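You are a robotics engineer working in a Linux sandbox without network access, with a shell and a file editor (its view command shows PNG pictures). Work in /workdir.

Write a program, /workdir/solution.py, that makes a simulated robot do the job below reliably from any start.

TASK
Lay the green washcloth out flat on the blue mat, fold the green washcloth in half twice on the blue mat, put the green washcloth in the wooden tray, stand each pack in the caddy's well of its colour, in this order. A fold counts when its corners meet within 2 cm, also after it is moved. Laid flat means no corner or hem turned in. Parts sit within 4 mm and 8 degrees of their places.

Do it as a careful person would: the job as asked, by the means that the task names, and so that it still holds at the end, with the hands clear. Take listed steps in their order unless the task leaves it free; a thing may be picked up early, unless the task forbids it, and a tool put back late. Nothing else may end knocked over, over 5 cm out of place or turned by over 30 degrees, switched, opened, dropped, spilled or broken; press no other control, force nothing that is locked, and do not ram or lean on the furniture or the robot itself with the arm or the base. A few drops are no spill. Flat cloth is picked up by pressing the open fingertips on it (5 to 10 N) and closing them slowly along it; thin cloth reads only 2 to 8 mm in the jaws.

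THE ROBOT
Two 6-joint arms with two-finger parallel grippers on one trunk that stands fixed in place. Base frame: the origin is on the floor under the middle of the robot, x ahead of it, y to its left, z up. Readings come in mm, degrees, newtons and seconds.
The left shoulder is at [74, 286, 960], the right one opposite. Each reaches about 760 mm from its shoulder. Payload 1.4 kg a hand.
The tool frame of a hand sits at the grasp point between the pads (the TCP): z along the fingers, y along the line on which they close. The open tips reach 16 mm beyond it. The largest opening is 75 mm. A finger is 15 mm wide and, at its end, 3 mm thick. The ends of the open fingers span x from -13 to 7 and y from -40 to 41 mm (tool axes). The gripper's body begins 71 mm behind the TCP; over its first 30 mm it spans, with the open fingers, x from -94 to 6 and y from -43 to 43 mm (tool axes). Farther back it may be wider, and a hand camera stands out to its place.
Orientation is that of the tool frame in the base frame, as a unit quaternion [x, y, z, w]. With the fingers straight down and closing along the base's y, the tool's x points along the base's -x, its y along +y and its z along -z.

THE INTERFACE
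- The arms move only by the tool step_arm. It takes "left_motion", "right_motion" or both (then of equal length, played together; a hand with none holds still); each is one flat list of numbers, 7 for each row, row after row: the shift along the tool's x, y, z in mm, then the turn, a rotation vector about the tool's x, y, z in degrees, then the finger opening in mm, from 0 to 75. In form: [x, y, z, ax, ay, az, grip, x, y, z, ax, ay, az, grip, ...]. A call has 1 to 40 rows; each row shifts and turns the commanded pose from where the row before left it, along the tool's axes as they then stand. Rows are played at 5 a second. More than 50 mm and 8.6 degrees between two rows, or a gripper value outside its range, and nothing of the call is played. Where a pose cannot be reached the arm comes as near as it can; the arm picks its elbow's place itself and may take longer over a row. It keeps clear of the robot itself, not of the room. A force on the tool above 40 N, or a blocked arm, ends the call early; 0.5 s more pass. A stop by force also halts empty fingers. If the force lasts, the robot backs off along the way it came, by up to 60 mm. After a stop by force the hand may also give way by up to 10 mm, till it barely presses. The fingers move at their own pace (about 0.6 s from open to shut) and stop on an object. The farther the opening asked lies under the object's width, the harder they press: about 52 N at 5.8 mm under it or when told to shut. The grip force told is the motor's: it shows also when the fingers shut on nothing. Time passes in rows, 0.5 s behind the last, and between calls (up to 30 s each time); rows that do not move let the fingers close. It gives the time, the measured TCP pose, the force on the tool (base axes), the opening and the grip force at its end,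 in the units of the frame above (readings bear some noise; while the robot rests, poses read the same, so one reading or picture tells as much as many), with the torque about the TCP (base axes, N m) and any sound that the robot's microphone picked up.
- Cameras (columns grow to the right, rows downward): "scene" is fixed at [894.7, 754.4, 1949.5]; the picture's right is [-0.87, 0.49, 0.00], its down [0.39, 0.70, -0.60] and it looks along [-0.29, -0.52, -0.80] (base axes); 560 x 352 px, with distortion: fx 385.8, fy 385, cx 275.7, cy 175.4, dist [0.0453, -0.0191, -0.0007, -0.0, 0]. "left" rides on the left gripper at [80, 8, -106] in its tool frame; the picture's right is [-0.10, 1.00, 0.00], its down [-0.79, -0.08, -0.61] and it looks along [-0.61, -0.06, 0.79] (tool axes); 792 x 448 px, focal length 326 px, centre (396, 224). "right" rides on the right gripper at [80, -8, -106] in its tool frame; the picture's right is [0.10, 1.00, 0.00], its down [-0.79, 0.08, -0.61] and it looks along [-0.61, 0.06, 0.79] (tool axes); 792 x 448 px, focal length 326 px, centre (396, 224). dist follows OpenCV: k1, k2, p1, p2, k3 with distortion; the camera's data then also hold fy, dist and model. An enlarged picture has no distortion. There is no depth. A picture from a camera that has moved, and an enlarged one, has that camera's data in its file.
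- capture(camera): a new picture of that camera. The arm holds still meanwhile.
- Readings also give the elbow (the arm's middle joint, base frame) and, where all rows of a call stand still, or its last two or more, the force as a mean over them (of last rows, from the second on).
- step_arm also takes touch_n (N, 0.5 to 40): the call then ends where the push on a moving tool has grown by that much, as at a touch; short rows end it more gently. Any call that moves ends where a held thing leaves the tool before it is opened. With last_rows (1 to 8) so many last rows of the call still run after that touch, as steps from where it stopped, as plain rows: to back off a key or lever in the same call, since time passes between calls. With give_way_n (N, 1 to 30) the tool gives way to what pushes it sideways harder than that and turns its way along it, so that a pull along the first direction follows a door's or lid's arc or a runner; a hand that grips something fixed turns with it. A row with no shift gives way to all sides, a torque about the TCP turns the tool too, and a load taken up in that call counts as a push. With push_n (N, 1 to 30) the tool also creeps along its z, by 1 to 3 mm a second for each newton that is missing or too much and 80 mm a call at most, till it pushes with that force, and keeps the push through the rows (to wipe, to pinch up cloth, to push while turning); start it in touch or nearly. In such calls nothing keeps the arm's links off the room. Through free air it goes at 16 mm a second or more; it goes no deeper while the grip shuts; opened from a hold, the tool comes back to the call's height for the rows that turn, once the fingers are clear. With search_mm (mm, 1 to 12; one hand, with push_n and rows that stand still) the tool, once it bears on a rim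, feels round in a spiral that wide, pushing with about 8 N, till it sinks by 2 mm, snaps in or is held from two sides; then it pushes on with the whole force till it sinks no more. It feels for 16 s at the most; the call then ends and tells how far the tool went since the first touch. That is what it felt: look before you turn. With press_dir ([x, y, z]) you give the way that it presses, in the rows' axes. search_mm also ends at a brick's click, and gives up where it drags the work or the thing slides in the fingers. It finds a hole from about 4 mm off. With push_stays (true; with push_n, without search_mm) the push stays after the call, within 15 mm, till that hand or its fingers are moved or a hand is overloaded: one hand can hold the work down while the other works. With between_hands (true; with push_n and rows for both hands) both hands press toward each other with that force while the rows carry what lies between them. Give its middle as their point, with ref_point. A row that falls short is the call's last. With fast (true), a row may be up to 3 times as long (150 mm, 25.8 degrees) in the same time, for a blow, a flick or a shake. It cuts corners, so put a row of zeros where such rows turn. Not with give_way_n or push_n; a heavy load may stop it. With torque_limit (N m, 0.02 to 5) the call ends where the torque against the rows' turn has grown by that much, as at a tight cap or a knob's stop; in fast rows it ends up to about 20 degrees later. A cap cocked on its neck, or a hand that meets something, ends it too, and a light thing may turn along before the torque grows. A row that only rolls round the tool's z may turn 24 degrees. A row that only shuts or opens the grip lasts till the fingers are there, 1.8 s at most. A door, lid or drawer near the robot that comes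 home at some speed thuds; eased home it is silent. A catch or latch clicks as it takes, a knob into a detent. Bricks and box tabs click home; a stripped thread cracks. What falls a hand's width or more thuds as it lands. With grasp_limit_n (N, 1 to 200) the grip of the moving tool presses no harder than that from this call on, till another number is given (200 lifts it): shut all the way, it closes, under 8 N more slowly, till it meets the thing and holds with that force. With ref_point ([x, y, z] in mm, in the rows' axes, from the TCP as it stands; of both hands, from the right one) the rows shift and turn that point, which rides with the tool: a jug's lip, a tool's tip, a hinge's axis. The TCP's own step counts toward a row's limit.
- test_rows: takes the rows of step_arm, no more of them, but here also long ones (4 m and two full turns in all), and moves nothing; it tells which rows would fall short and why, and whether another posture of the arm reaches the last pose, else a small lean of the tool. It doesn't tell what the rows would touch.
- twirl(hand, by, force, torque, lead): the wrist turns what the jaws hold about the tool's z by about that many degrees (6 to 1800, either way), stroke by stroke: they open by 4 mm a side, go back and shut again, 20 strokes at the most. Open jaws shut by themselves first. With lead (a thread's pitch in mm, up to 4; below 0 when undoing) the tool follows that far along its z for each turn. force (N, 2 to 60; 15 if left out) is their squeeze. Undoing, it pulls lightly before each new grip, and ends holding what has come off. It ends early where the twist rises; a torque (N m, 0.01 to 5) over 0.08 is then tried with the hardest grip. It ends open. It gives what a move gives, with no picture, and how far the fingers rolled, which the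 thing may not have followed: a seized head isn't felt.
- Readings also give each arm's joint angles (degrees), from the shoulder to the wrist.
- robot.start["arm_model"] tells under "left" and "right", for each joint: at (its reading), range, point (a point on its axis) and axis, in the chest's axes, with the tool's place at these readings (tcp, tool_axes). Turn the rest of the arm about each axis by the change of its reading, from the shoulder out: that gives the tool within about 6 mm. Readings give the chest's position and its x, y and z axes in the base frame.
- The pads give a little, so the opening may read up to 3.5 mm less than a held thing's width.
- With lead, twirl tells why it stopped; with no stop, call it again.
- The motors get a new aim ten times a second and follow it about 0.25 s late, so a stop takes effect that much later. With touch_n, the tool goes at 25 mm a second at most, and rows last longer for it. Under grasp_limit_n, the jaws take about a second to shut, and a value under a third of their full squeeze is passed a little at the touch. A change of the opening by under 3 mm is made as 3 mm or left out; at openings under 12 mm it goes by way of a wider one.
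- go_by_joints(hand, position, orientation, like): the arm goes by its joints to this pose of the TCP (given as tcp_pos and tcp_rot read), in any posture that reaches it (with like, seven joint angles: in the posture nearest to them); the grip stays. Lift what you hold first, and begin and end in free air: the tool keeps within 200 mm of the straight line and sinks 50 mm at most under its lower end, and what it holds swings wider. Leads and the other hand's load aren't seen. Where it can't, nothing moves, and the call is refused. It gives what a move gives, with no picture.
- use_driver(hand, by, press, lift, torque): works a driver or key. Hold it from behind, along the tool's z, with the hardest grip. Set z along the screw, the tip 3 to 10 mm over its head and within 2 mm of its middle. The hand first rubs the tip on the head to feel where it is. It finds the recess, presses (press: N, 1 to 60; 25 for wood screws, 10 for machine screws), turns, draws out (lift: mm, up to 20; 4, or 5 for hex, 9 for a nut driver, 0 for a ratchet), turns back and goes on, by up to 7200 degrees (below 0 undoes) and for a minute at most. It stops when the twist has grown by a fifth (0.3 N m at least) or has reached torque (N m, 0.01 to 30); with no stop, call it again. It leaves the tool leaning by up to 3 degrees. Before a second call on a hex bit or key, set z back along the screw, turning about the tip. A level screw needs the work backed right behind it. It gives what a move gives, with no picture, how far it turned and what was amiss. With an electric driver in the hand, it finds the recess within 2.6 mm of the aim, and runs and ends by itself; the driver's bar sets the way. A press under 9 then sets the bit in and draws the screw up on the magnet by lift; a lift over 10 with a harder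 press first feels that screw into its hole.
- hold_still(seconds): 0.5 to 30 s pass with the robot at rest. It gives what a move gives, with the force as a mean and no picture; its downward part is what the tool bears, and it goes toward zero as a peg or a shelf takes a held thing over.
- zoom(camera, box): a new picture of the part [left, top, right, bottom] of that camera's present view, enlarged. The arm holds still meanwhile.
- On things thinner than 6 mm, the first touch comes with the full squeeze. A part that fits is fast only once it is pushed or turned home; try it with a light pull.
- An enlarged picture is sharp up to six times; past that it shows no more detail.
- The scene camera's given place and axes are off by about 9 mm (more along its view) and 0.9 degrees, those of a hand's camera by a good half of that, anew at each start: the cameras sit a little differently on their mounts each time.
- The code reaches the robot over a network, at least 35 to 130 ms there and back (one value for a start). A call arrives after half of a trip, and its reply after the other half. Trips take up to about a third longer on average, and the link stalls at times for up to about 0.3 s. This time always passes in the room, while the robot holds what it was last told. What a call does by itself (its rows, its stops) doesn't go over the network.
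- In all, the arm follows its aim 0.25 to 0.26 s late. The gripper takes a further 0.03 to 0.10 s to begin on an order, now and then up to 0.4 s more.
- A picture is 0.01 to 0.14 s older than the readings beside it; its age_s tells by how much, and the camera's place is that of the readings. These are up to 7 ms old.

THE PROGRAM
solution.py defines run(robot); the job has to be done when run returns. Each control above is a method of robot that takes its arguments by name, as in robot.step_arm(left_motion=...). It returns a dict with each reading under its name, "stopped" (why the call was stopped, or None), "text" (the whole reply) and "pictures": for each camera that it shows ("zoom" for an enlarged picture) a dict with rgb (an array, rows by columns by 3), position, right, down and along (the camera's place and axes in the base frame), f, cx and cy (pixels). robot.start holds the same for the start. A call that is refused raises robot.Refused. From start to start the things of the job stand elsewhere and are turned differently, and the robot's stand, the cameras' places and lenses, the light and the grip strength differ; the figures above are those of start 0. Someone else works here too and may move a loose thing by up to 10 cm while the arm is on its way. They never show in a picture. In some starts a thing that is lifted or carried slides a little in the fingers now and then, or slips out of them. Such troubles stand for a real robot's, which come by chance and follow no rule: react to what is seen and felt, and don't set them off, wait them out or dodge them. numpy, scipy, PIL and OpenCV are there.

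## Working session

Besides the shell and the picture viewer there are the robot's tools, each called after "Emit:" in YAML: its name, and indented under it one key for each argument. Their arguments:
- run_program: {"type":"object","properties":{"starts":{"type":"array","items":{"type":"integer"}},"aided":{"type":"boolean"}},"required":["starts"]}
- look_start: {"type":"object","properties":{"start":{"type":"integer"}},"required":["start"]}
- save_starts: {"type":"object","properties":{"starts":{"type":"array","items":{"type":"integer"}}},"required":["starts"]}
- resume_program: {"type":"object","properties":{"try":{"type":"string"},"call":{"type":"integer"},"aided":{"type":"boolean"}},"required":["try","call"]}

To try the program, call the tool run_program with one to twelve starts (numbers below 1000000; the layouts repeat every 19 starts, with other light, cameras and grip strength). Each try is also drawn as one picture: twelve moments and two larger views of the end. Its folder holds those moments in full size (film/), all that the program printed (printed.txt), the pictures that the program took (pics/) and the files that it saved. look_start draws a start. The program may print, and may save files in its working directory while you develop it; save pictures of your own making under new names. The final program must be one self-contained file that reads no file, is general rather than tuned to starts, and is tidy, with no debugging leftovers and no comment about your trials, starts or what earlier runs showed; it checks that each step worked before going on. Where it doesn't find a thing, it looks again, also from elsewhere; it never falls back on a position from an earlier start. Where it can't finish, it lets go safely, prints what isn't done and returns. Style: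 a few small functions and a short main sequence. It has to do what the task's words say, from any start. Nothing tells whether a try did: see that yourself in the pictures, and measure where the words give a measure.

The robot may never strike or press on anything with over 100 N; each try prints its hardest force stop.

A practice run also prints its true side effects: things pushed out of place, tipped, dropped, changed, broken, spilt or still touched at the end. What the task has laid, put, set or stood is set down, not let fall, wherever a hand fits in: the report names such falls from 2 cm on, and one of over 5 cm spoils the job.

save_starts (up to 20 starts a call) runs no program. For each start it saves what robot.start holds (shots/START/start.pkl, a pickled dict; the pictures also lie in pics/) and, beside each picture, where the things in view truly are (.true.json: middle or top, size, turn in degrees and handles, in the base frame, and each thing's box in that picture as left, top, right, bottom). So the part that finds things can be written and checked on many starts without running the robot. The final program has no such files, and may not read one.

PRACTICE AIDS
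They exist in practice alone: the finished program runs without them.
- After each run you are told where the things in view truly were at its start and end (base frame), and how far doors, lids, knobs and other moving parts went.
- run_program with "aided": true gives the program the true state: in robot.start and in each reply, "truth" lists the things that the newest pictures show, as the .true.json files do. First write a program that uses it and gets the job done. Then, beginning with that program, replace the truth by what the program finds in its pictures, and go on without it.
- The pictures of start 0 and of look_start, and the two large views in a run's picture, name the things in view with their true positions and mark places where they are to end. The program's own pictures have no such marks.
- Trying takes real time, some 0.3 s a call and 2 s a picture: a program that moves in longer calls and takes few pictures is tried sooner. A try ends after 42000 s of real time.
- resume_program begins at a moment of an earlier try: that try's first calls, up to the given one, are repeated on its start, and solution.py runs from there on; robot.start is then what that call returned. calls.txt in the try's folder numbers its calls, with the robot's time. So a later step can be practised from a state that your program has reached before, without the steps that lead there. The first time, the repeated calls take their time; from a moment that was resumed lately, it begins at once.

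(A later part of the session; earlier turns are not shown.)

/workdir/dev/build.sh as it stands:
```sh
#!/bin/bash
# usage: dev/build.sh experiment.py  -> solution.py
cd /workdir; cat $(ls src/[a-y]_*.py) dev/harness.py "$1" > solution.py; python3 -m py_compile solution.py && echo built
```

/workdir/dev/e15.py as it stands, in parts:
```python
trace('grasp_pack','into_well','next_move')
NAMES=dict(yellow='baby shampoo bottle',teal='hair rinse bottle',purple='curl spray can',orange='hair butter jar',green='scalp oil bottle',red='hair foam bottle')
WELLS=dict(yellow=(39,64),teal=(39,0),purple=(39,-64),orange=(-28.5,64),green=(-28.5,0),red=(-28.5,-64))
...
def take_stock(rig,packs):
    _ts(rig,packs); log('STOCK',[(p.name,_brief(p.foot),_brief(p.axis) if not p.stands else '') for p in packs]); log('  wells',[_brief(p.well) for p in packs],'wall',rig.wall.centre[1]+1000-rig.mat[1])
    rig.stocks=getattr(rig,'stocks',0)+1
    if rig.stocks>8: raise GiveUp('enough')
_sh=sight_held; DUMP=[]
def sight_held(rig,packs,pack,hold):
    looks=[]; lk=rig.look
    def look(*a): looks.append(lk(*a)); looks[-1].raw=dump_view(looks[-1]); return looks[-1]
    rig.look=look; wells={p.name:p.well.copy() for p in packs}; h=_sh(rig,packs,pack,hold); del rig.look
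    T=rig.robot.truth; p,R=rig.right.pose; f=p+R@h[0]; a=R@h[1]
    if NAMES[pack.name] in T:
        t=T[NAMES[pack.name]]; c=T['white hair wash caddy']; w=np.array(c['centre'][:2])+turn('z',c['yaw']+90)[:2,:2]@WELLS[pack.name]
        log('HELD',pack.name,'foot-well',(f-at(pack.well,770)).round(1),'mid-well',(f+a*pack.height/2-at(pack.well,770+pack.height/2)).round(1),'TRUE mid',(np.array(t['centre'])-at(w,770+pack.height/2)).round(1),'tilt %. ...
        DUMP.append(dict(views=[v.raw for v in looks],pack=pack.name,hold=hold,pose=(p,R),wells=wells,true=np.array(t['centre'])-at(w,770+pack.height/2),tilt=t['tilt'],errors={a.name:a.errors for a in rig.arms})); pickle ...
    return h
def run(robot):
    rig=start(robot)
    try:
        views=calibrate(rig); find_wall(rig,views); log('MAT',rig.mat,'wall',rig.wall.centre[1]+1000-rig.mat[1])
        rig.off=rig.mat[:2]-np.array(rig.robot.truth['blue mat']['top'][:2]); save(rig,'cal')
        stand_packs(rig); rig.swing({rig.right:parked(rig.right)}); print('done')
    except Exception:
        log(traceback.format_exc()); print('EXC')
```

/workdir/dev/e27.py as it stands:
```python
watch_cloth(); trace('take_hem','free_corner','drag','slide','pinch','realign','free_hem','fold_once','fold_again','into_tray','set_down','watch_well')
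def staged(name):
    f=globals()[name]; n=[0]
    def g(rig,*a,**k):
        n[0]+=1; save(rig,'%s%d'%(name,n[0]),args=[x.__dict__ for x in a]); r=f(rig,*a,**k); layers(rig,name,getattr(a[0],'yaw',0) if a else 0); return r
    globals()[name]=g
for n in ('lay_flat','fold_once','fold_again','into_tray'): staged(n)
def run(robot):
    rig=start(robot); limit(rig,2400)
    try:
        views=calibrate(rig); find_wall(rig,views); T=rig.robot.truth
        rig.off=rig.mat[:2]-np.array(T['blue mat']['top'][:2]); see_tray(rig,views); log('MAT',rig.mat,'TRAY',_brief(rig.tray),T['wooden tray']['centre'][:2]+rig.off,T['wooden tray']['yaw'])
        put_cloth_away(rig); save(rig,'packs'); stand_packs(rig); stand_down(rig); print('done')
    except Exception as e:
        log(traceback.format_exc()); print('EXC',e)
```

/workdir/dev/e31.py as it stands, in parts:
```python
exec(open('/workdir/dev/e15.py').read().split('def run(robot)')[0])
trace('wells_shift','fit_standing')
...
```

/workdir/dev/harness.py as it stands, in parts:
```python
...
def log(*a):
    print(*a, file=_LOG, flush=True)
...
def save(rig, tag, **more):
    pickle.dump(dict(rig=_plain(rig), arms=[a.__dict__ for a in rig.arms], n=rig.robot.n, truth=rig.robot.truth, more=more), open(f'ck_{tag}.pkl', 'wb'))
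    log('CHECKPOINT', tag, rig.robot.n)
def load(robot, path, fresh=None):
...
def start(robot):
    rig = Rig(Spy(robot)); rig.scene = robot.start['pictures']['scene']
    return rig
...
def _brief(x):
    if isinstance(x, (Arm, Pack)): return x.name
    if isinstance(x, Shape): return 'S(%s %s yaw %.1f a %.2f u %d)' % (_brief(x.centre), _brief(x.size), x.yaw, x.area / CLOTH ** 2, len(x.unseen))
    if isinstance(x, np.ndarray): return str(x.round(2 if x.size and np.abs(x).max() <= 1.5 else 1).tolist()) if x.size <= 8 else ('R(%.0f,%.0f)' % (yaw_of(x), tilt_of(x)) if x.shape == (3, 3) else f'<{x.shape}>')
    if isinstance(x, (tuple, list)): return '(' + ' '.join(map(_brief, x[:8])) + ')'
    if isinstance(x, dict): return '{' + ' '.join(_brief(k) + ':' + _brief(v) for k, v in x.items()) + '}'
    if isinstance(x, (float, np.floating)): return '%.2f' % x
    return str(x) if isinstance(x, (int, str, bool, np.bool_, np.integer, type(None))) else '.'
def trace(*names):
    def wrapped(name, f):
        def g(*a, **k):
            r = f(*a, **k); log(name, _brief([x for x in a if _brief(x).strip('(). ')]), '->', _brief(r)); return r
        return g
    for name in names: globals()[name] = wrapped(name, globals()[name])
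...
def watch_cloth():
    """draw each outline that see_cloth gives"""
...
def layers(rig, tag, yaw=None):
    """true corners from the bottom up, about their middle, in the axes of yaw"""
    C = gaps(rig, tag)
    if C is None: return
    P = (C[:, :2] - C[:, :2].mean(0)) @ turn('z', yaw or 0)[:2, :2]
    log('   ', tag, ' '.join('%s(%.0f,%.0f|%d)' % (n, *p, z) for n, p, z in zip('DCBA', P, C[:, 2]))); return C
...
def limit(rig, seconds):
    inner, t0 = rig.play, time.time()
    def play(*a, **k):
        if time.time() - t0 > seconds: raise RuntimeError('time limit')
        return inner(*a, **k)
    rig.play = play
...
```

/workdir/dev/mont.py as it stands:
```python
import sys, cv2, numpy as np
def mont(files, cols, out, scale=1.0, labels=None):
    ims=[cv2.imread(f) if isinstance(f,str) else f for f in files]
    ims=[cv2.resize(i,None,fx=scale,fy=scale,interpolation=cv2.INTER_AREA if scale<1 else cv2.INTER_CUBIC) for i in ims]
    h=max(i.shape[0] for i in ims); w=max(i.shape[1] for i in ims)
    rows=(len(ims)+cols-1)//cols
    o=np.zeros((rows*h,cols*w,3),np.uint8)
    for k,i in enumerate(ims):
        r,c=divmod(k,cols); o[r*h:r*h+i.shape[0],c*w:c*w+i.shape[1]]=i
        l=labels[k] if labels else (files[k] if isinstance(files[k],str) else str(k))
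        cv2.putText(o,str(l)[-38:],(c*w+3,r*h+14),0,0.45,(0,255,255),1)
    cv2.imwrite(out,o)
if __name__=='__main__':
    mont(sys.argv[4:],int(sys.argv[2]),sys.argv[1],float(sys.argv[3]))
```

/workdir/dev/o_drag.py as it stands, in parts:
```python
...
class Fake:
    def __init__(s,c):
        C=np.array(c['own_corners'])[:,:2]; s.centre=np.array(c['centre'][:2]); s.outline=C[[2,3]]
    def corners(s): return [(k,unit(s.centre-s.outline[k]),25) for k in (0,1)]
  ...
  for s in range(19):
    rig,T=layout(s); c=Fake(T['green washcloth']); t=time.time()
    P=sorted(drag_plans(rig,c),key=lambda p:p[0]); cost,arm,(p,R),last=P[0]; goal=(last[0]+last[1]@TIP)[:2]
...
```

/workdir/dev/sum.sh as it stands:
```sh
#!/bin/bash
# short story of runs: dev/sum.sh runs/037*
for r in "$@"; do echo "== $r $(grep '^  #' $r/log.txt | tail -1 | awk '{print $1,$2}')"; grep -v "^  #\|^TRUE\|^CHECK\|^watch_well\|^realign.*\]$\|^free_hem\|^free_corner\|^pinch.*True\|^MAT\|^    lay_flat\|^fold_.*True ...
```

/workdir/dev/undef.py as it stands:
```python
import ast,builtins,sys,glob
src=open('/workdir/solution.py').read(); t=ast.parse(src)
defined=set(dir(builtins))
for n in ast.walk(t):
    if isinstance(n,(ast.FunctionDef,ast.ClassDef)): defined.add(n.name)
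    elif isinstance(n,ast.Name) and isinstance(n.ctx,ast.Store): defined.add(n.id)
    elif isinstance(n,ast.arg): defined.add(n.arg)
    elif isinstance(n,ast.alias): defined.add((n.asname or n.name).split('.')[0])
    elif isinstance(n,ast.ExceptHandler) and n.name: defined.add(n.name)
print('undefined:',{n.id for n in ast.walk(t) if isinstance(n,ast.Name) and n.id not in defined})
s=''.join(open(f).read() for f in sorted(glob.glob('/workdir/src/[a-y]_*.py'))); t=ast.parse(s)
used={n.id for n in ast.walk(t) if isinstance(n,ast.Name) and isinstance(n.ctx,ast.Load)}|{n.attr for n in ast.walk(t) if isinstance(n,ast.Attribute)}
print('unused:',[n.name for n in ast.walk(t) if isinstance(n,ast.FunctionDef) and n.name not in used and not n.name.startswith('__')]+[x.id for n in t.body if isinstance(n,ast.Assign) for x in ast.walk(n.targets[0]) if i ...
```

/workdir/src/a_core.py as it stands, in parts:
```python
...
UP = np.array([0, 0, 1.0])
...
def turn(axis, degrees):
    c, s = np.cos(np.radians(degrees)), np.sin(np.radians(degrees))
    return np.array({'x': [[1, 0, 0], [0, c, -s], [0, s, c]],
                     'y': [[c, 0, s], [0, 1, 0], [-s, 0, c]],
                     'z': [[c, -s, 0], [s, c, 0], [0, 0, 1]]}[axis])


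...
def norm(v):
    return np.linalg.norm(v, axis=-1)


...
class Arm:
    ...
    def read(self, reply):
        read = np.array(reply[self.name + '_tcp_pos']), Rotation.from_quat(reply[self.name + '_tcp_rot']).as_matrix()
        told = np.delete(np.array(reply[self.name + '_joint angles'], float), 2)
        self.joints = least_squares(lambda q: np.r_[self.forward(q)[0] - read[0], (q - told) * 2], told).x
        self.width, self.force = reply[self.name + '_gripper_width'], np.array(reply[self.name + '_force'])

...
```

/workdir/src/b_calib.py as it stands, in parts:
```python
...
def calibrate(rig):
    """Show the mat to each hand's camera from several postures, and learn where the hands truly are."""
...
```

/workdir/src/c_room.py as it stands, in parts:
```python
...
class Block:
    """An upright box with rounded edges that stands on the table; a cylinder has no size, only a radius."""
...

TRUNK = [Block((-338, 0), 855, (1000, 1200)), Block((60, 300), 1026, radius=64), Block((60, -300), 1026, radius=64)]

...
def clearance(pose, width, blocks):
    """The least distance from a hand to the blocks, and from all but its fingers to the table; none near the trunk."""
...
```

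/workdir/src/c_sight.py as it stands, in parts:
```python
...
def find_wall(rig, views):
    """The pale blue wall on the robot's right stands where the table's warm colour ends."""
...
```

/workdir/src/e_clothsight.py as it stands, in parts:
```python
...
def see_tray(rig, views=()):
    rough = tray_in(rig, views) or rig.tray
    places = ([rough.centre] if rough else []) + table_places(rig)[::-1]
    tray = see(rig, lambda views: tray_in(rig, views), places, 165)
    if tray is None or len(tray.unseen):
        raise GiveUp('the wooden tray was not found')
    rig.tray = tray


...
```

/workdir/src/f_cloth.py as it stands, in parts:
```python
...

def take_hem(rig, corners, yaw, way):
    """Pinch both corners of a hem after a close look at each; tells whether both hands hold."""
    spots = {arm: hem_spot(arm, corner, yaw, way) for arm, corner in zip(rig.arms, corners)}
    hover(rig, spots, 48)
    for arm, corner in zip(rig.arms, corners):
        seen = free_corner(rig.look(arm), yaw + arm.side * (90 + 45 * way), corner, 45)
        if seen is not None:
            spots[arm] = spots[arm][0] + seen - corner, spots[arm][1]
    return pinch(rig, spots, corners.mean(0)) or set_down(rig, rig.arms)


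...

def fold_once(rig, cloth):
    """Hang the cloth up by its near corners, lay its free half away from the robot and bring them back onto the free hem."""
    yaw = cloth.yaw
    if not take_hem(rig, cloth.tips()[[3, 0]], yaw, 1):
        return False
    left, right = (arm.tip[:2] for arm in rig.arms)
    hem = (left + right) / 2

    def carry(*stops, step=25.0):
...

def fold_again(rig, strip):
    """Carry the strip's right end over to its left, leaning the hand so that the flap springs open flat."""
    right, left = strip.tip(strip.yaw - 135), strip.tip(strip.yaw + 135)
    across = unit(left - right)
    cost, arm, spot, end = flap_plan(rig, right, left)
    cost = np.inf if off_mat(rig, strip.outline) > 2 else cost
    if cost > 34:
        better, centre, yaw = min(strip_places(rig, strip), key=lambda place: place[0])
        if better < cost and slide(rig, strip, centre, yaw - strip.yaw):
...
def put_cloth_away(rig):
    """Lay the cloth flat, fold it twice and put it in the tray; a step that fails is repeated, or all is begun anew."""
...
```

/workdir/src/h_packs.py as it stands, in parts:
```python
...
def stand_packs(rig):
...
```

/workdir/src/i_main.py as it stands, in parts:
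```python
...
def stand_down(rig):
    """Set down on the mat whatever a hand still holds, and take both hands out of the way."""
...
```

View /tmp/m.png

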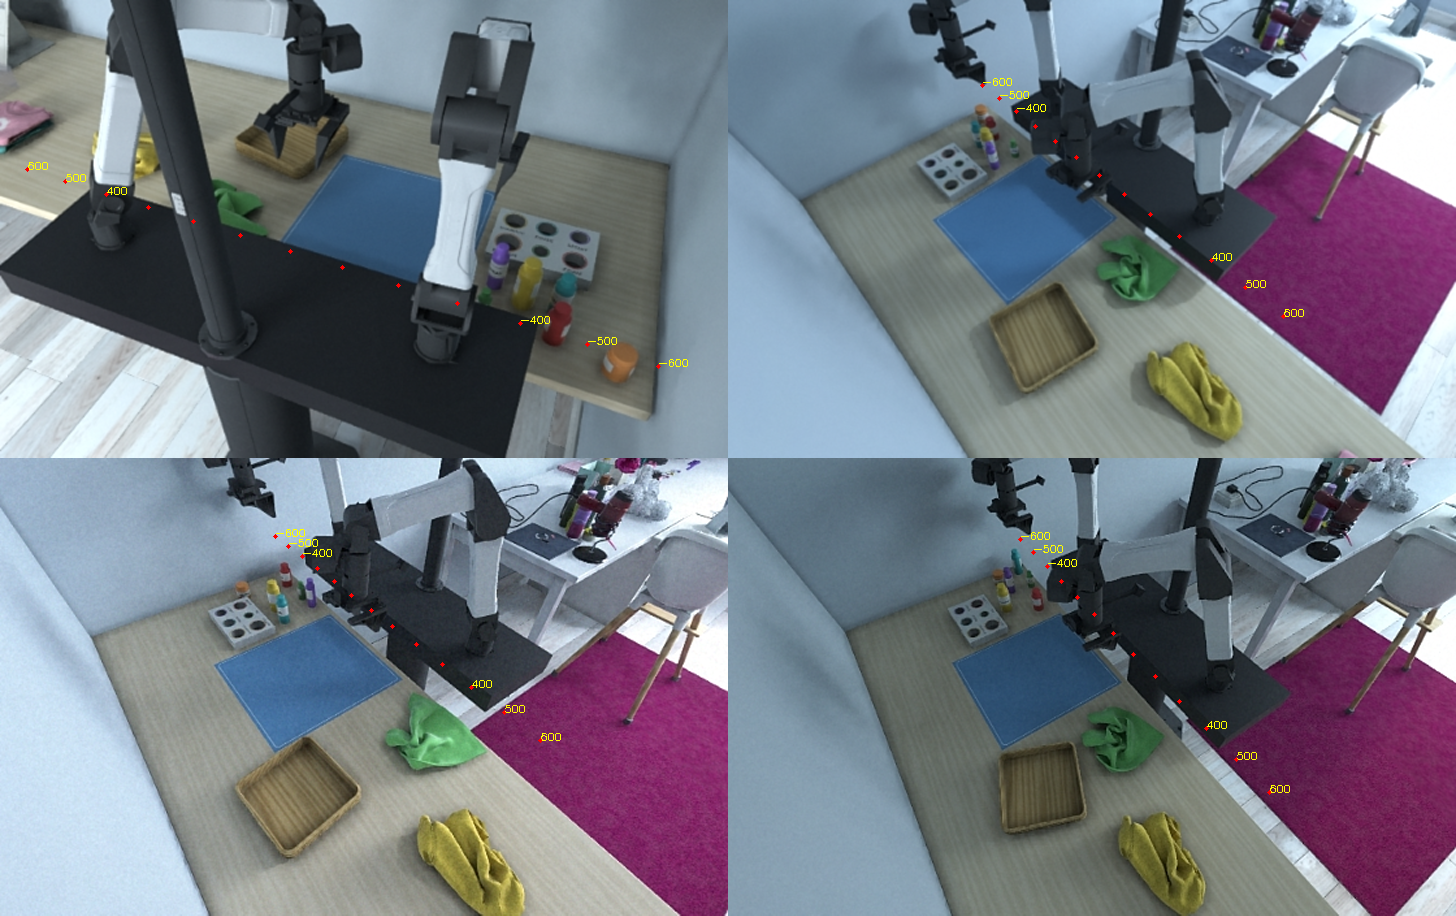

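```bash
cd /workdir && cat dev/o_trunk.py | head -20; python3 - <<'EOF'
import sys; sys.path.insert(0,'dev'); from lib import *
import re
M=pickle.load(open(glob.glob('runs/043*/map.pkl')[0],'rb')); print(len(M)); 
print([m[3][:300] for m in M if 'body' in m[3]][:2])
for half in (600,450,425,400):
    TRUNK[0]=Block((-338,0),855,(1000,2*half)); fa=fr=n=0
    for p,R,w,t in M:
        if p[1]>-400: continue
        n+=1; bad='body' in t or 'itself' in t
        mine=any(clearance((p-UP*z,R),w,[])==-100 for z in range(0,221,10))
        fa+=bad and not mine; fr+=mine and not bad
    print(half,n,'missed',fa,'false alarm',fr)
EOF
```

```text
exec(open('/workdir/dev/lib.py').read())
import re,collections
D=pickle.load(open('runs/043_start11/map.pkl','rb')); B=[];F=[];other=collections.Counter()
for p,R,w,t in D:
    m=re.search(r'\(row (\d+): ([^;]*); short by ([\d.]+) mm',t)
    if not m: F.append((p-UP*220,R,w)); continue
    if 'body' not in m[2] or int(m[1])==1: other[(m[1]=='1',m[2])]+=1; continue
    B.append((p-UP*(10*(int(m[1])-1)-float(m[3])),R,w))
print(len(B),len(F),other)
def groups(p,R,w):
    f,b=hand_shape(w); cam=b[:,0]>10; wrist=b[:,2]<-100
    return [[blk.distance(p+g@R.T).min() for blk in (TRUNK[0],TRUNK[2])] for g in (f,b[~cam&~wrist],b[~cam&wrist],b[cam])]
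GB=np.array([groups(*x) for x in B]).reshape(len(B),-1); GF=np.array([groups(*x) for x in F]).reshape(len(F),-1)
need=np.array([26,26,26,26,26,26,6,6])
print('boundary slack pct',np.percentile((GB-need).min(1),[1,10,25,50,75,90,99,100]).round(),'free rejected',((GF-need).min(1)<0).mean())
if __name__=='__main__':
    import matplotlib; matplotlib.use('Agg'); import matplotlib.pyplot as plt
    fig,ax=plt.subplots(1,3,figsize=(16,5.5)); s=(GB-need).min(1)
    cam=np.array([p+R@[80,-8,-106] for p,R,w in B]); P=np.array([p for p,_,_ in B])
    ax[0].scatter(cam[:,1],cam[:,0],c=cam[:,2],s=8,cmap='jet'); ax[0].set_title('camera y,x (z)')
2730
["right hand would fall short: row 21, 22, 23 (row 21: the arm would meet the robot's body; short by 4.0 mm and 0.0 degrees; no clear posture reaches the last pose from here; it does with the tool turned by [-1.0, 14.0, -5.0] degrees about the base axes)", "right hand would fall short: row 12, 13, 14, 15, 16, 17, 18, 19, 20, 21, 22, 23 (row 12: the arm would meet the robot's body; short by 8.0 mm and 0.0 degrees; no clear posture reaches the last pose from here)"]
600 1136 missed 0 false alarm 691
450 1136 missed 0 false alarm 219
425 1136 missed 0 false alarm 132
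400 1136 missed 20 false alarm 60
```

```bash
cd /workdir && sed -i 's/Block((-338, 0), 855, (1000, 1200))/Block((-338, 0), 855, (1000, 850))/' src/c_room.py && timeout 570 python3 dev/o_packs.py 11 18 1 5 15 && dev/build.sh dev/e27.py && python3 dev/undef.py
```

```text
11 p t7 c5/0 w99 L-90 | t t0 c5/0 w72 | y t0 c0/2 w99 | r t7 c0/1 w73 | g t7 c4/6 w99 | o t34 c4/0 w23 LEFT [] 2s
18 p t14 c0/0 w55 L-90 | t t56 c0/2 w24 | y t7 c0/1 w99 | r t7 c0/0 w99 | g t7 c0/4 w54 | o t42 c0/0 w18 LEFT [] 2s
1 p t14 c0/0 w99 L-90 | t t49 c4/4 w21 | y t7 c0/1 w99 | r t42 c4/0 w18 | g t14 c0/1 w99 | o t56 c0/0 w21 LEFT [] 3s
5 p t7 c0/0 w48 L-90 | t t7 c0/0 w99 | y t7 c0/3 w99 | r t49 c4/2 w27 | g t14 c0/0 w99 | o t42 c0/1 w17 LEFT [] 2s
15 p t56 c2/2 w17 L-90 | t t34 c8/0 w24 | y t7 c0/1 w99 | r t7 c0/0 w99 | g t34 c6/0 w16 | o t14 c0/2 w80 LEFT [] 3s
built
undefined: set()
unused: []
```

```bash
cd /workdir && cat > dev/e27.py <<'EOF'
watch_cloth(); trace('take_hem','free_corner','drag','slide','pinch','realign','free_hem','fold_once','fold_again','into_tray','set_down','watch_well')
exec(open('/workdir/dev/e15.py').read().split('def run(robot)')[0].replace("trace('grasp_pack','into_well','next_move')","trace('move_pack')").replace("; pickle.dump(DUMP,open('held.pkl','wb'))","; DUMP.clear()").replace('stocks>8','stocks>14'))
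def staged(name):
    f=globals()[name]; n=[0]
    def g(rig,*a,**k):
        n[0]+=1; save(rig,'%s%d'%(name,n[0]),args=[x.__dict__ for x in a]); r=f(rig,*a,**k); layers(rig,name,getattr(a[0],'yaw',0) if a else 0); return r
    globals()[name]=g
for n in ('lay_flat','fold_once','fold_again','into_tray'): staged(n)
def verdict(rig):
    T=rig.robot.truth; c=T['white hair wash caddy']; C=np.array(T['green washcloth']['own_corners'])[:,:2]
    offs=[(n[0],int(norm(np.array(T[m]['centre'][:2])-c['centre'][:2]-turn('z',c['yaw']+90)[:2,:2]@WELLS[n])),T[m].get('tilt')) for n,m in NAMES.items() if m in T]
    log('VERDICT spread %.0f'%max(norm(a-b) for a in C for b in C),*['%s%d/%s'%o for o in offs])
def run(robot):
    rig=start(robot); limit(rig,2400)
    try:
        views=calibrate(rig); find_wall(rig,views); T=rig.robot.truth
        rig.off=rig.mat[:2]-np.array(T['blue mat']['top'][:2]); see_tray(rig,views); log('MAT',rig.mat,'TRAY',_brief(rig.tray),T['wooden tray']['centre'][:2]+rig.off,T['wooden tray']['yaw'])
        put_cloth_away(rig); save(rig,'packs'); stand_packs(rig); stand_down(rig); verdict(rig); print('done')
    except Exception as e:
        log(traceback.format_exc()); print('EXC',e)
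EOF
sed -i 's/\\|^watch_well/\\|^watch_well\\|^HELD\\|^  wells\\|^STOCK\\|^move_pack.*True/; s/grep -h "stopped in\\|short"/grep -h "stopped in\\|short\\|leant"/' dev/sum.sh; cat dev/sum.sh | tail -1 | cut -c1-400; dev/build.sh dev/e27.py
```

```text
for r in "$@"; do echo "== $r $(grep '^  #' $r/log.txt | tail -1 | awk '{print $1,$2}')"; grep -v "^  #\|^TRUE\|^CHECK\|^watch_well\|^HELD\|^  wells\|^STOCK\|^move_pack.*True\|^realign.*\]$\|^free_hem\|^free_corner\|^pinch.*True\|^MAT\|^    lay_flat\|^fold_.*True\|^into_tray.*True\|^Traceback\|^  File\|^    [^fi]\|^    if\|^$" $r/log.txt | sed -e 's/ views / v/; s/\[\[.*\]\] //; s/(S([^)]*))//' | 
built
```

Emit:
run_program:
  starts: [5,15,18,11]
  aided: true

```text
start 5: the program ran to its end; ended at 770 s after 460 calls; force stops 0; side effects: none; picture: runs/052_start5/film.png
truly, at the start (base frame, mm): green washcloth middle [347.0, 355.0, 755.0], its own corners [[431.0, 358.0, 761.0], [414.0, 282.0, 744.0], [351.0, 233.0, 745.0], [243.0, 442.0, 744.0]], 46% lying open; blue mat top [428.0, 0.0, 741.0], turned -90.0 degrees; towel basket top [630.0, 315.0, 745.0], turned -112.0 degrees; baby shampoo bottle middle [328.0, -262.0, 795.0], turned 88.0 degrees; hair rinse bottle middle [387.0, -245.0, 790.0], turned 95.0 degrees; curl spray can middle [277.0, -410.0, 792.0], turned 131.0 degrees; hair butter jar middle [345.0, -460.0, 767.0], turned 32.0 degrees; scalp oil bottle middle [348.0, -337.0, 775.0], turned 148.0 degrees; hair foam bottle middle [256.0, -484.0, 782.0], turned -149.0 degrees; white hair wash caddy middle [488.0, -310.0, 755.0], turned -90.0 degrees; wooden tray middle [630.0, 315.0, 760.0], turned -112.0 degrees
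truly, at the end (base frame, mm): green washcloth middle [634.0, 316.0, 759.0], its own corners [[563.0, 285.0, 760.0], [552.0, 285.0, 750.0], [554.0, 280.0, 774.0], [552.0, 290.0, 760.0]], 25% lying open; blue mat top [428.0, 0.0, 741.0], turned -90.0 degrees; towel basket top [630.0, 315.0, 745.0], turned -112.0 degrees; baby shampoo bottle middle [528.0, -247.0, 800.0], turned 87.0 degrees; hair rinse bottle middle [527.0, -309.0, 795.0], turned 84.0 degrees; curl spray can middle [526.0, -373.0, 797.0], turned 149.0 degrees; hair butter jar middle [459.0, -245.0, 772.0], turned 55.0 degrees; scalp oil bottle middle [458.0, -310.0, 780.0], turned 154.0 degrees; hair foam bottle middle [459.0, -375.0, 787.0], turned -75.0 degrees; white hair wash caddy middle [488.0, -310.0, 755.0], turned -90.0 degrees; yellow toddler t-shirt middle [447.0, 642.0, 760.0], its own corners (two of the hem, then the upper outer ends) [[402.0, 663.0, 741.0], [434.0, 659.0, 742.0], [385.0, 672.0, 743.0], [477.0, 588.0, 741.0]], the middle of its top edge [454.0, 711.0, 742.0], 28% lying open; wooden tray middle [630.0, 315.0, 760.0], turned -112.0 degrees
done

start 15: the program ran to its end; ended at 708 s after 381 calls; force stops 0; side effects: none; picture: runs/052_start15/film.png
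truly, at the start (base frame, mm): green washcloth middle [342.0, 305.0, 755.0], its own corners [[420.0, 310.0, 766.0], [415.0, 238.0, 744.0], [352.0, 184.0, 743.0], [230.0, 383.0, 744.0]], 46% lying open; blue mat top [428.0, -50.0, 741.0], turned -90.0 degrees; towel basket top [599.0, 305.0, 745.0], turned -98.0 degrees; baby shampoo bottle middle [353.0, -402.0, 795.0], turned 94.0 degrees; hair rinse bottle middle [426.0, -523.0, 790.0], turned -110.0 degrees; curl spray can middle [305.0, -529.0, 792.0], turned -43.0 degrees; hair butter jar middle [285.0, -424.0, 767.0], turned -76.0 degrees; scalp oil bottle middle [356.0, -527.0, 775.0], turned -2.0 degrees; hair foam bottle middle [263.0, -329.0, 782.0], turned 129.0 degrees; white hair wash caddy middle [488.0, -360.0, 755.0], turned -90.0 degrees
truly, at the end (base frame, mm): green washcloth middle [600.0, 302.0, 762.0], its own corners [[540.0, 249.0, 771.0], [526.0, 266.0, 753.0], [537.0, 248.0, 780.0], [529.0, 262.0, 782.0]], 23% lying open; blue mat top [428.0, -50.0, 741.0], turned -90.0 degrees; towel basket top [599.0, 305.0, 745.0], turned -98.0 degrees; baby shampoo bottle middle [527.0, -298.0, 800.0], turned 115.0 degrees; hair rinse bottle middle [526.0, -360.0, 795.0], turned -30.0 degrees; curl spray can middle [527.0, -424.0, 797.0], turned 30.0 degrees; hair butter jar middle [459.0, -296.0, 772.0], turned -31.0 degrees; scalp oil bottle middle [459.0, -361.0, 780.0], turned 13.0 degrees; hair foam bottle middle [460.0, -425.0, 787.0], turned 118.0 degrees; white hair wash caddy middle [488.0, -360.0, 755.0], turned -90.0 degrees; yellow toddler t-shirt middle [447.0, 592.0, 760.0], its own corners (two of the hem, then the upper outer ends) [[402.0, 613.0, 741.0], [434.0, 609.0, 742.0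], [385.0, 622.0, 743.0], [477.0, 538.0, 741.0]], the middle of its top edge [454.0, 661.0, 742.0], 28% lying open; wooden tray middle [599.0, 305.0, 760.0], turned -98.0 degrees
done

start 18: the program ran to its end; ended at 641 s after 347 calls; force stops 0; side effects: none; picture: runs/052_start18/film.png
truly, at the start (base frame, mm): green washcloth middle [349.0, 243.0, 754.0], its own corners [[433.0, 261.0, 766.0], [428.0, 175.0, 743.0], [377.0, 130.0, 743.0], [231.0, 311.0, 744.0]], 47% lying open; blue mat top [428.0, -100.0, 741.0], turned -90.0 degrees; towel basket top [598.0, 247.0, 745.0], turned -113.0 degrees; baby shampoo bottle middle [372.0, -420.0, 795.0], turned 155.0 degrees; hair rinse bottle middle [237.0, -586.0, 790.0], turned -12.0 degrees; curl spray can middle [313.0, -499.0, 792.0], turned -105.0 degrees; hair butter jar middle [329.0, -562.0, 767.0], turned -162.0 degrees; scalp oil bottle middle [235.0, -483.0, 775.0], turned 154.0 degrees; hair foam bottle middle [271.0, -359.0, 782.0], turned 49.0 degrees; white hair wash caddy middle [488.0, -410.0, 755.0], turned -90.0 degrees; wooden tray middle [598.0, 247.0, 760.0], turned -113.0 degrees
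truly, at the end (base frame, mm): green washcloth middle [592.0, 236.0, 761.0], its own corners [[518.0, 218.0, 754.0], [517.0, 217.0, 748.0], [501.0, 210.0, 760.0], [505.0, 224.0, 755.0]], 27% lying open; blue mat top [428.0, -100.0, 741.0], turned -90.0 degrees; towel basket top [598.0, 247.0, 745.0], turned -113.0 degrees; baby shampoo bottle middle [526.0, -348.0, 800.0], turned 171.0 degrees; hair rinse bottle middle [528.0, -410.0, 795.0], turned 17.0 degrees; curl spray can middle [527.0, -473.0, 797.0], turned -88.0 degrees; hair butter jar middle [459.0, -346.0, 772.0], turned -123.0 degrees; scalp oil bottle middle [460.0, -411.0, 780.0], turned -175.0 degrees; hair foam bottle middle [458.0, -475.0, 787.0], turned 41.0 degrees; white hair wash caddy middle [488.0, -410.0, 755.0], turned -90.0 degrees; yellow toddler t-shirt middle [447.0, 542.0, 760.0], its own corners (two of the hem, then the upper outer ends) [[402.0, 563.0, 741.0], [434.0, 559.0, 742.0], [385.0, 572.0, 743.0], [477.0, 488.0, 741.0]], the middle of its top edge [454.0, 611.0, 742.0], 28% lying open; wooden tray middle [598.0, 247.0, 760.0], turned -113.0 degrees
done

start 11: the program ran to its end; ended at 797 s after 419 calls; force stops 0; side effects: none; picture: runs/052_start11/film.png
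truly, at the start (base frame, mm): green washcloth middle [273.0, 245.0, 755.0], its own corners [[352.0, 245.0, 765.0], [342.0, 172.0, 744.0], [268.0, 121.0, 743.0], [169.0, 332.0, 744.0]], 46% lying open; blue mat top [378.0, -100.0, 741.0], turned -90.0 degrees; towel basket top [571.0, 219.0, 745.0], turned -102.0 degrees; baby shampoo bottle middle [293.0, -402.0, 795.0], turned 88.0 degrees; hair rinse bottle middle [292.0, -465.0, 790.0], turned -168.0 degrees; curl spray can middle [318.0, -345.0, 792.0], turned -112.0 degrees; hair butter jar middle [207.0, -574.0, 767.0], turned 100.0 degrees; scalp oil bottle middle [235.0, -340.0, 775.0], turned 159.0 degrees; hair foam bottle middle [235.0, -467.0, 782.0], turned 87.0 degrees; white hair wash caddy middle [438.0, -410.0, 755.0], turned -90.0 degrees; wooden tray middle [571.0, 219.0, 760.0], turned -102.0 degrees
truly, at the end (base frame, mm): green washcloth middle [566.0, 221.0, 759.0], its own corners [[495.0, 186.0, 752.0], [496.0, 173.0, 748.0], [486.0, 177.0, 763.0], [483.0, 189.0, 756.0]], 27% lying open; blue mat top [378.0, -100.0, 741.0], turned -90.0 degrees; towel basket top [571.0, 219.0, 745.0], turned -102.0 degrees; baby shampoo bottle middle [477.0, -345.0, 800.0], turned 106.0 degrees; hair rinse bottle middle [477.0, -409.0, 795.0], turned -147.0 degrees; curl spray can middle [479.0, -474.0, 797.0], turned -169.0 degrees; hair butter jar middle [409.0, -345.0, 772.0], turned -176.0 degrees; scalp oil bottle middle [410.0, -410.0, 780.0], turned -174.0 degrees; hair foam bottle middle [410.0, -475.0, 787.0], turned 104.0 degrees; white hair wash caddy middle [438.0, -410.0, 755.0], turned -90.0 degrees; yellow toddler t-shirt middle [397.0, 542.0, 760.0], its own corners (two of the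 hem, then the upper outer ends) [[352.0, 563.0, 741.0], [384.0, 559.0, 742.0], [335.0, 572.0, 743.0], [427.0, 488.0, 741.0]], the middle of its top edge [404.0, 611.0, 742.0], 28% lying open; wooden tray middle [571.0, 219.0, 760.0], turned -102.0 degrees
done
```

```bash
cd /workdir; W=125 dev/sum.sh runs/052*; for r in runs/052*; do python3 dev/mont.py /tmp/m_$(basename $r).png 1 1 $(ls $r/t_*.png | tail -1) >/dev/null; done; python3 dev/mont.py /tmp/m.png 4 1 $(for r in runs/052*; do ls $r/t_*.png | tail -2 | head -1; done) $(for r in runs/052*; do ls $r/t_*.png | tail -1; done)
```

```text
== runs/052_start11 #419 t=796.5
SEE 1 S([269.8, 233.0] [200.3, 223.3] yaw 4.7 a 0.51 u 0) v3 lack 57.7 fill 0.732 [765.0, 744.0, 743.0, 744.0] 0.46 spread 23
drag (right ([260.5, 142.0] R(-257,3)) ([523.7, -190.5, 784.0] R(-239,0))) -> True
SEE 2 S([444.6, -64.2] [248.8, 258.3] yaw -22.8 a 0.79 u 0) v2 lack 50.0 fill 0.790 [745.0, 744.0, 748.0, 745.0] 0.78 spread 
drag (right ([348.5, -129.0] R(37,0)) ([313.7, -160.5, 784.0] R(36,0))) -> True
SEE 3 S([437.3, -85.4] [265.3, 259.4] yaw -13.2 a 1.00 u 0) v2 lack 10.6 fill 0.936 [744.0, 745.0, 748.0, 746.0] 0.98 spread 
slide (S([437.3, -85.4] [265.3, 259.4] yaw -13.2 a 1.00 u 0) [417.3, -71.3] 13.37) -> True
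SEE 4 S([428.4, -77.9] [262.7, 262.3] yaw -5.2 a 1.01 u 0) v3 lack 14.0 fill 0.945 [744.0, 745.0, 747.0, 745.0] 0.98 spread 3
take_hem (-5.16 1) -> True
fold_once  -> False
    fold_once D(-137,110|744) C(112,142|747) B(140,-115|745) A(-114,-137|744)
SEE 5 S([419.5, -69.9] [262.3, 260.0] yaw 0.2 a 1.01 u 0) v3 lack 10.0 fill 0.953 [744.0, 747.0, 745.0, 744.0] 0.98 spread 35
take_hem (0.20 1) -> True
    fold_once D(22,123|751) C(15,124|744) B(-20,-129|744) A(-17,-117|750)
SEE 6 S([412.9, -59.4] [135.2, 264.2] yaw -8.1 a 0.52 u 0) v1 lack 11.0 fill 0.939 [751.0, 744.0, 744.0, 750.0] 0.51 spread 2
slide (S([412.9, -59.4] [135.2, 264.2] yaw -8.1 a 0.52 u 0) [413.7, -108.5] 38.08) -> True
fold_again  -> False
    fold_again D(-68,105|751) C(-74,101|744) B(75,-109|744) A(68,-98|750)
SEE 7 S([416.5, -105.1] [134.4, 266.9] yaw 26.8 a 0.51 u 0) v2 lack 15.3 fill 0.924 [751.0, 744.0, 744.0, 750.0] 0.52 spread 
set_down ((right)) -> False
fold_again  -> False
    fold_again D(1,128|751) C(-8,126|744) B(2,-131|744) A(5,-123|749)
SEE 8 S([420.0, -106.5] [132.4, 267.0] yaw 28.9 a 0.51 u 0) v2 lack 15.7 fill 0.937 [751.0, 744.0, 744.0, 749.0] 0.51 spread 
    fold_again D(3,-1|750) C(-4,-4|744) B(-4,-4|768) A(4,9|763)
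SEE 9 S([388.0, -47.4] [133.4, 139.2] yaw 30.9 a 0.27 u 0) v2 lack 12.0 fill 0.933 [750.0, 744.0, 768.0, 763.0] 0.28 spread 1
    into_tray D(7,2|752) C(1,-10|748) B(-6,-2|763) A(-2,10|756)
SEE 10 S([561.0, 218.2] [141.9, 144.2] yaw -18.5 a 0.29 u 0) v2 lack 10.5 fill 0.908 [752.0, 748.0, 763.0, 756.0] 0.27 spread
VERDICT spread 21 y1/0 t1/0 p2/0 o1/0 g0/0 r1/0
== runs/052_start15 #381 t=708.0
SEE 1 S([338.0, 295.1] [199.6, 221.2] yaw 8.9 a 0.51 u 0) v2 lack 54.8 fill 0.741 [766.0, 744.0, 743.0, 744.0] 0.46 spread 23
drag (left ([341.1, 205.3] R(-68,0)) ([506.5, -129.4, 784.8] R(-68,36))) -> True
SEE 2 S([476.3, 9.8] [284.0, 255.8] yaw -28.7 a 0.83 u 0) v2 lack 78.1 fill 0.741 [744.0, 744.0, 761.0, 745.0] 0.8 spread 364
take_hem (-24.20 1) -> True
SEE 3 S([417.0, -18.6] [261.2, 258.1] yaw -0.8 a 0.99 u 0) v2 lack 9.3 fill 0.952 [751.0, 744.0, 746.0, 744.0] 0.98 spread 35
take_hem (0.70 -1) -> True
SEE 4 S([410.8, -16.6] [261.9, 258.8] yaw -3.4 a 1.01 u 0) v3 lack 9.6 fill 0.960 [749.0, 744.0, 744.0, 744.0] 0.99 spread 35
take_hem (-3.40 1) -> True
    fold_once D(18,122|758) C(6,126|747) B(-11,-131|748) A(-12,-117|750)
SEE 5 S([390.5, -7.4] [132.4, 264.4] yaw -7.5 a 0.52 u 0) v1 lack 7.9 fill 0.950 [758.0, 747.0, 748.0, 750.0] 0.52 spread 257
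set_down ((left)) -> False
fold_again  -> False
    fold_again D(5,127|758) C(-7,127|747) B(1,-131|744) A(2,-123|749)
SEE 6 S([388.8, -19.2] [132.4, 267.2] yaw -6.2 a 0.52 u 0) v1 lack 11.9 fill 0.943 [758.0, 747.0, 744.0, 749.0] 0.52 spread 2
    fold_again D(5,2|754) C(-7,-0|747) B(-4,-8|764) A(6,6|762)
SEE 7 S([385.7, 42.0] [138.4, 138.7] yaw -8.2 a 0.27 u 0) v2 lack 15.2 fill 0.899 [754.0, 747.0, 764.0, 762.0] 0.27 spread 18
    into_tray D(8,-6|771) C(-8,9|753) B(5,-8|780) A(-5,5|782)
SEE 8 S([596.6, 304.5] [136.1, 139.5] yaw -10.2 a 0.25 u 0) v1 lack 18.6 fill 0.858 [771.0, 753.0, 780.0, 782.0] 0.23 spread 
VERDICT spread 22 y2/0 t1/0 p0/0 o0/0 g1/0 r1/0
== runs/052_start18 #347 t=640.8
SEE 1 S([351.2, 232.1] [200.5, 217.9] yaw 13.5 a 0.51 u 0) v2 lack 49.1 fill 0.758 [766.0, 743.0, 743.0, 744.0] 0.47 spread 2
drag (left ([366.7, 145.1] R(-57,0)) ([515.1, -152.5, 784.5] R(-67,39))) -> True
SEE 2 S([485.1, -21.8] [291.2, 256.2] yaw -27.1 a 0.82 u 0) v3 lack 93.2 fill 0.712 [743.0, 744.0, 764.0, 745.0] 0.79 spread 
take_hem (-21.41 1) -> True
SEE 3 S([420.0, -81.6] [262.5, 258.5] yaw -1.6 a 1.00 u 0) v3 lack 9.1 fill 0.955 [744.0, 744.0, 747.0, 744.0] 0.98 spread 36
take_hem (-1.62 1) -> True
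    fold_once D(4,126|750) C(-5,125|744) B(-2,-132|744) A(2,-118|750)
SEE 4 S([391.1, -73.8] [137.5, 262.1] yaw -1.4 a 0.53 u 0) v3 lack 7.9 fill 0.949 [750.0, 744.0, 744.0, 750.0] 0.51 spread 25
slide (S([391.1, -73.8] [137.5, 262.1] yaw -1.4 a 0.53 u 0) [409.1, -109.8] 31.38) -> True
fold_again  -> False
    fold_again D(-56,114|750) C(-63,108|744) B(61,-118|744) A(58,-104|750)
SEE 5 S([409.4, -111.1] [136.6, 270.7] yaw 26.7 a 0.53 u 0) v2 lack 18.6 fill 0.918 [750.0, 744.0, 744.0, 750.0] 0.52 spread 
    fold_again D(7,-0|749) C(-4,-5|744) B(-6,-2|763) A(3,7|758)
SEE 6 S([374.2, -46.9] [136.0, 136.4] yaw 32.3 a 0.27 u 0) v2 lack 8.7 fill 0.941 [749.0, 744.0, 763.0, 758.0] 0.28 spread 14
    into_tray D(7,-4|754) C(6,-4|748) B(-12,-1|760) A(-1,9|755)
SEE 7 S([594.1, 230.8] [140.9, 143.0] yaw -32.1 a 0.29 u 0) v1 lack 9.8 fill 0.936 [754.0, 748.0, 760.0, 755.0] 0.27 spread 1
VERDICT spread 19 y2/0 t1/0 p1/0 o0/0 g1/0 r1/0
== runs/052_start5 #460 t=770.3
SEE 1 S([348.5, 339.8] [202.2, 222.8] yaw 2.9 a 0.51 u 0) v2 lack 59.5 fill 0.725 [761.0, 744.0, 745.0, 744.0] 0.46 spread 23
drag (left ([345.9, 249.3] R(-66,0)) ([513.1, -85.2, 785.1] R(-69,30))) -> True
SEE 2 S([479.8, 61.3] [276.4, 254.7] yaw -31.3 a 0.79 u 0) v5 lack 103.6 fill 0.726 [744.0, 746.0, 757.0, 745.0] 0.77 spread 
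take_hem (-25.78 1) -> True
SEE 3 S([417.8, 6.5] [260.0, 255.6] yaw -2.0 a 0.99 u 0) v2 lack 8.5 fill 0.964 [744.0, 747.0, 745.0, 744.0] 0.99 spread 361
take_hem (-1.97 1) -> True
fold_once  -> False
    fold_once D(-133,116|744) C(118,137|748) B(135,-121|744) A(-120,-132|744)
SEE 4 S([420.4, 15.3] [260.9, 255.7] yaw 0.6 a 0.99 u 0) v2 lack 9.6 fill 0.958 [744.0, 748.0, 744.0, 744.0] 0.98 spread 359
take_hem (0.59 1) -> True
    fold_once D(4,124|750) C(-3,125|744) B(-2,-129|744) A(1,-120|749)
SEE 5 S([384.5, 22.9] [133.7, 262.2] yaw 0.5 a 0.51 u 0) v4 lack 8.1 fill 0.945 [750.0, 744.0, 744.0, 749.0] 0.52 spread 254
    fold_again D(2,-4|750) C(-6,-4|744) B(-2,-1|763) A(5,9|759)
SEE 6 S([379.5, 79.0] [133.1, 136.9] yaw 0.0 a 0.27 u 0) v3 lack 9.9 fill 0.951 [750.0, 744.0, 763.0, 759.0] 0.27 spread 18
    into_tray D(8,-0|760) C(-3,0|750) B(-1,-5|774) A(-3,5|760)
SEE 7 S([638.3, 312.4] [131.3, 145.0] yaw -28.5 a 0.27 u 0) v3 lack 13.9 fill 0.911 [760.0, 750.0, 774.0, 760.0] 0.25 spread 
move_pack ((yellow teal purple orange green red) orange 63.00 ([345.1, -462.1, 788.0] R(-45,42)) ([462.0, -248.2, 793.0] R(7,
move_pack ((yellow teal purple orange green red) orange 63.00 ([339.4, -458.7, 788.0] R(-30,42)) ([459.3, -247.9, 793.0] R(-2
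VERDICT spread 12 y1/0 t1/0 p1/0 o1/0 g1/0 r1/0
  #386 t=606.7 rt=1.7 step_arm 8  stopped in row 5 (right hand): the held thing left the tool; the commanded pose is now the measured one
  #408 t=658.3 rt=2.0 step_arm 8  stopped in row 5 (right hand): the held thing left the tool; the commanded pose is now the measured one
```

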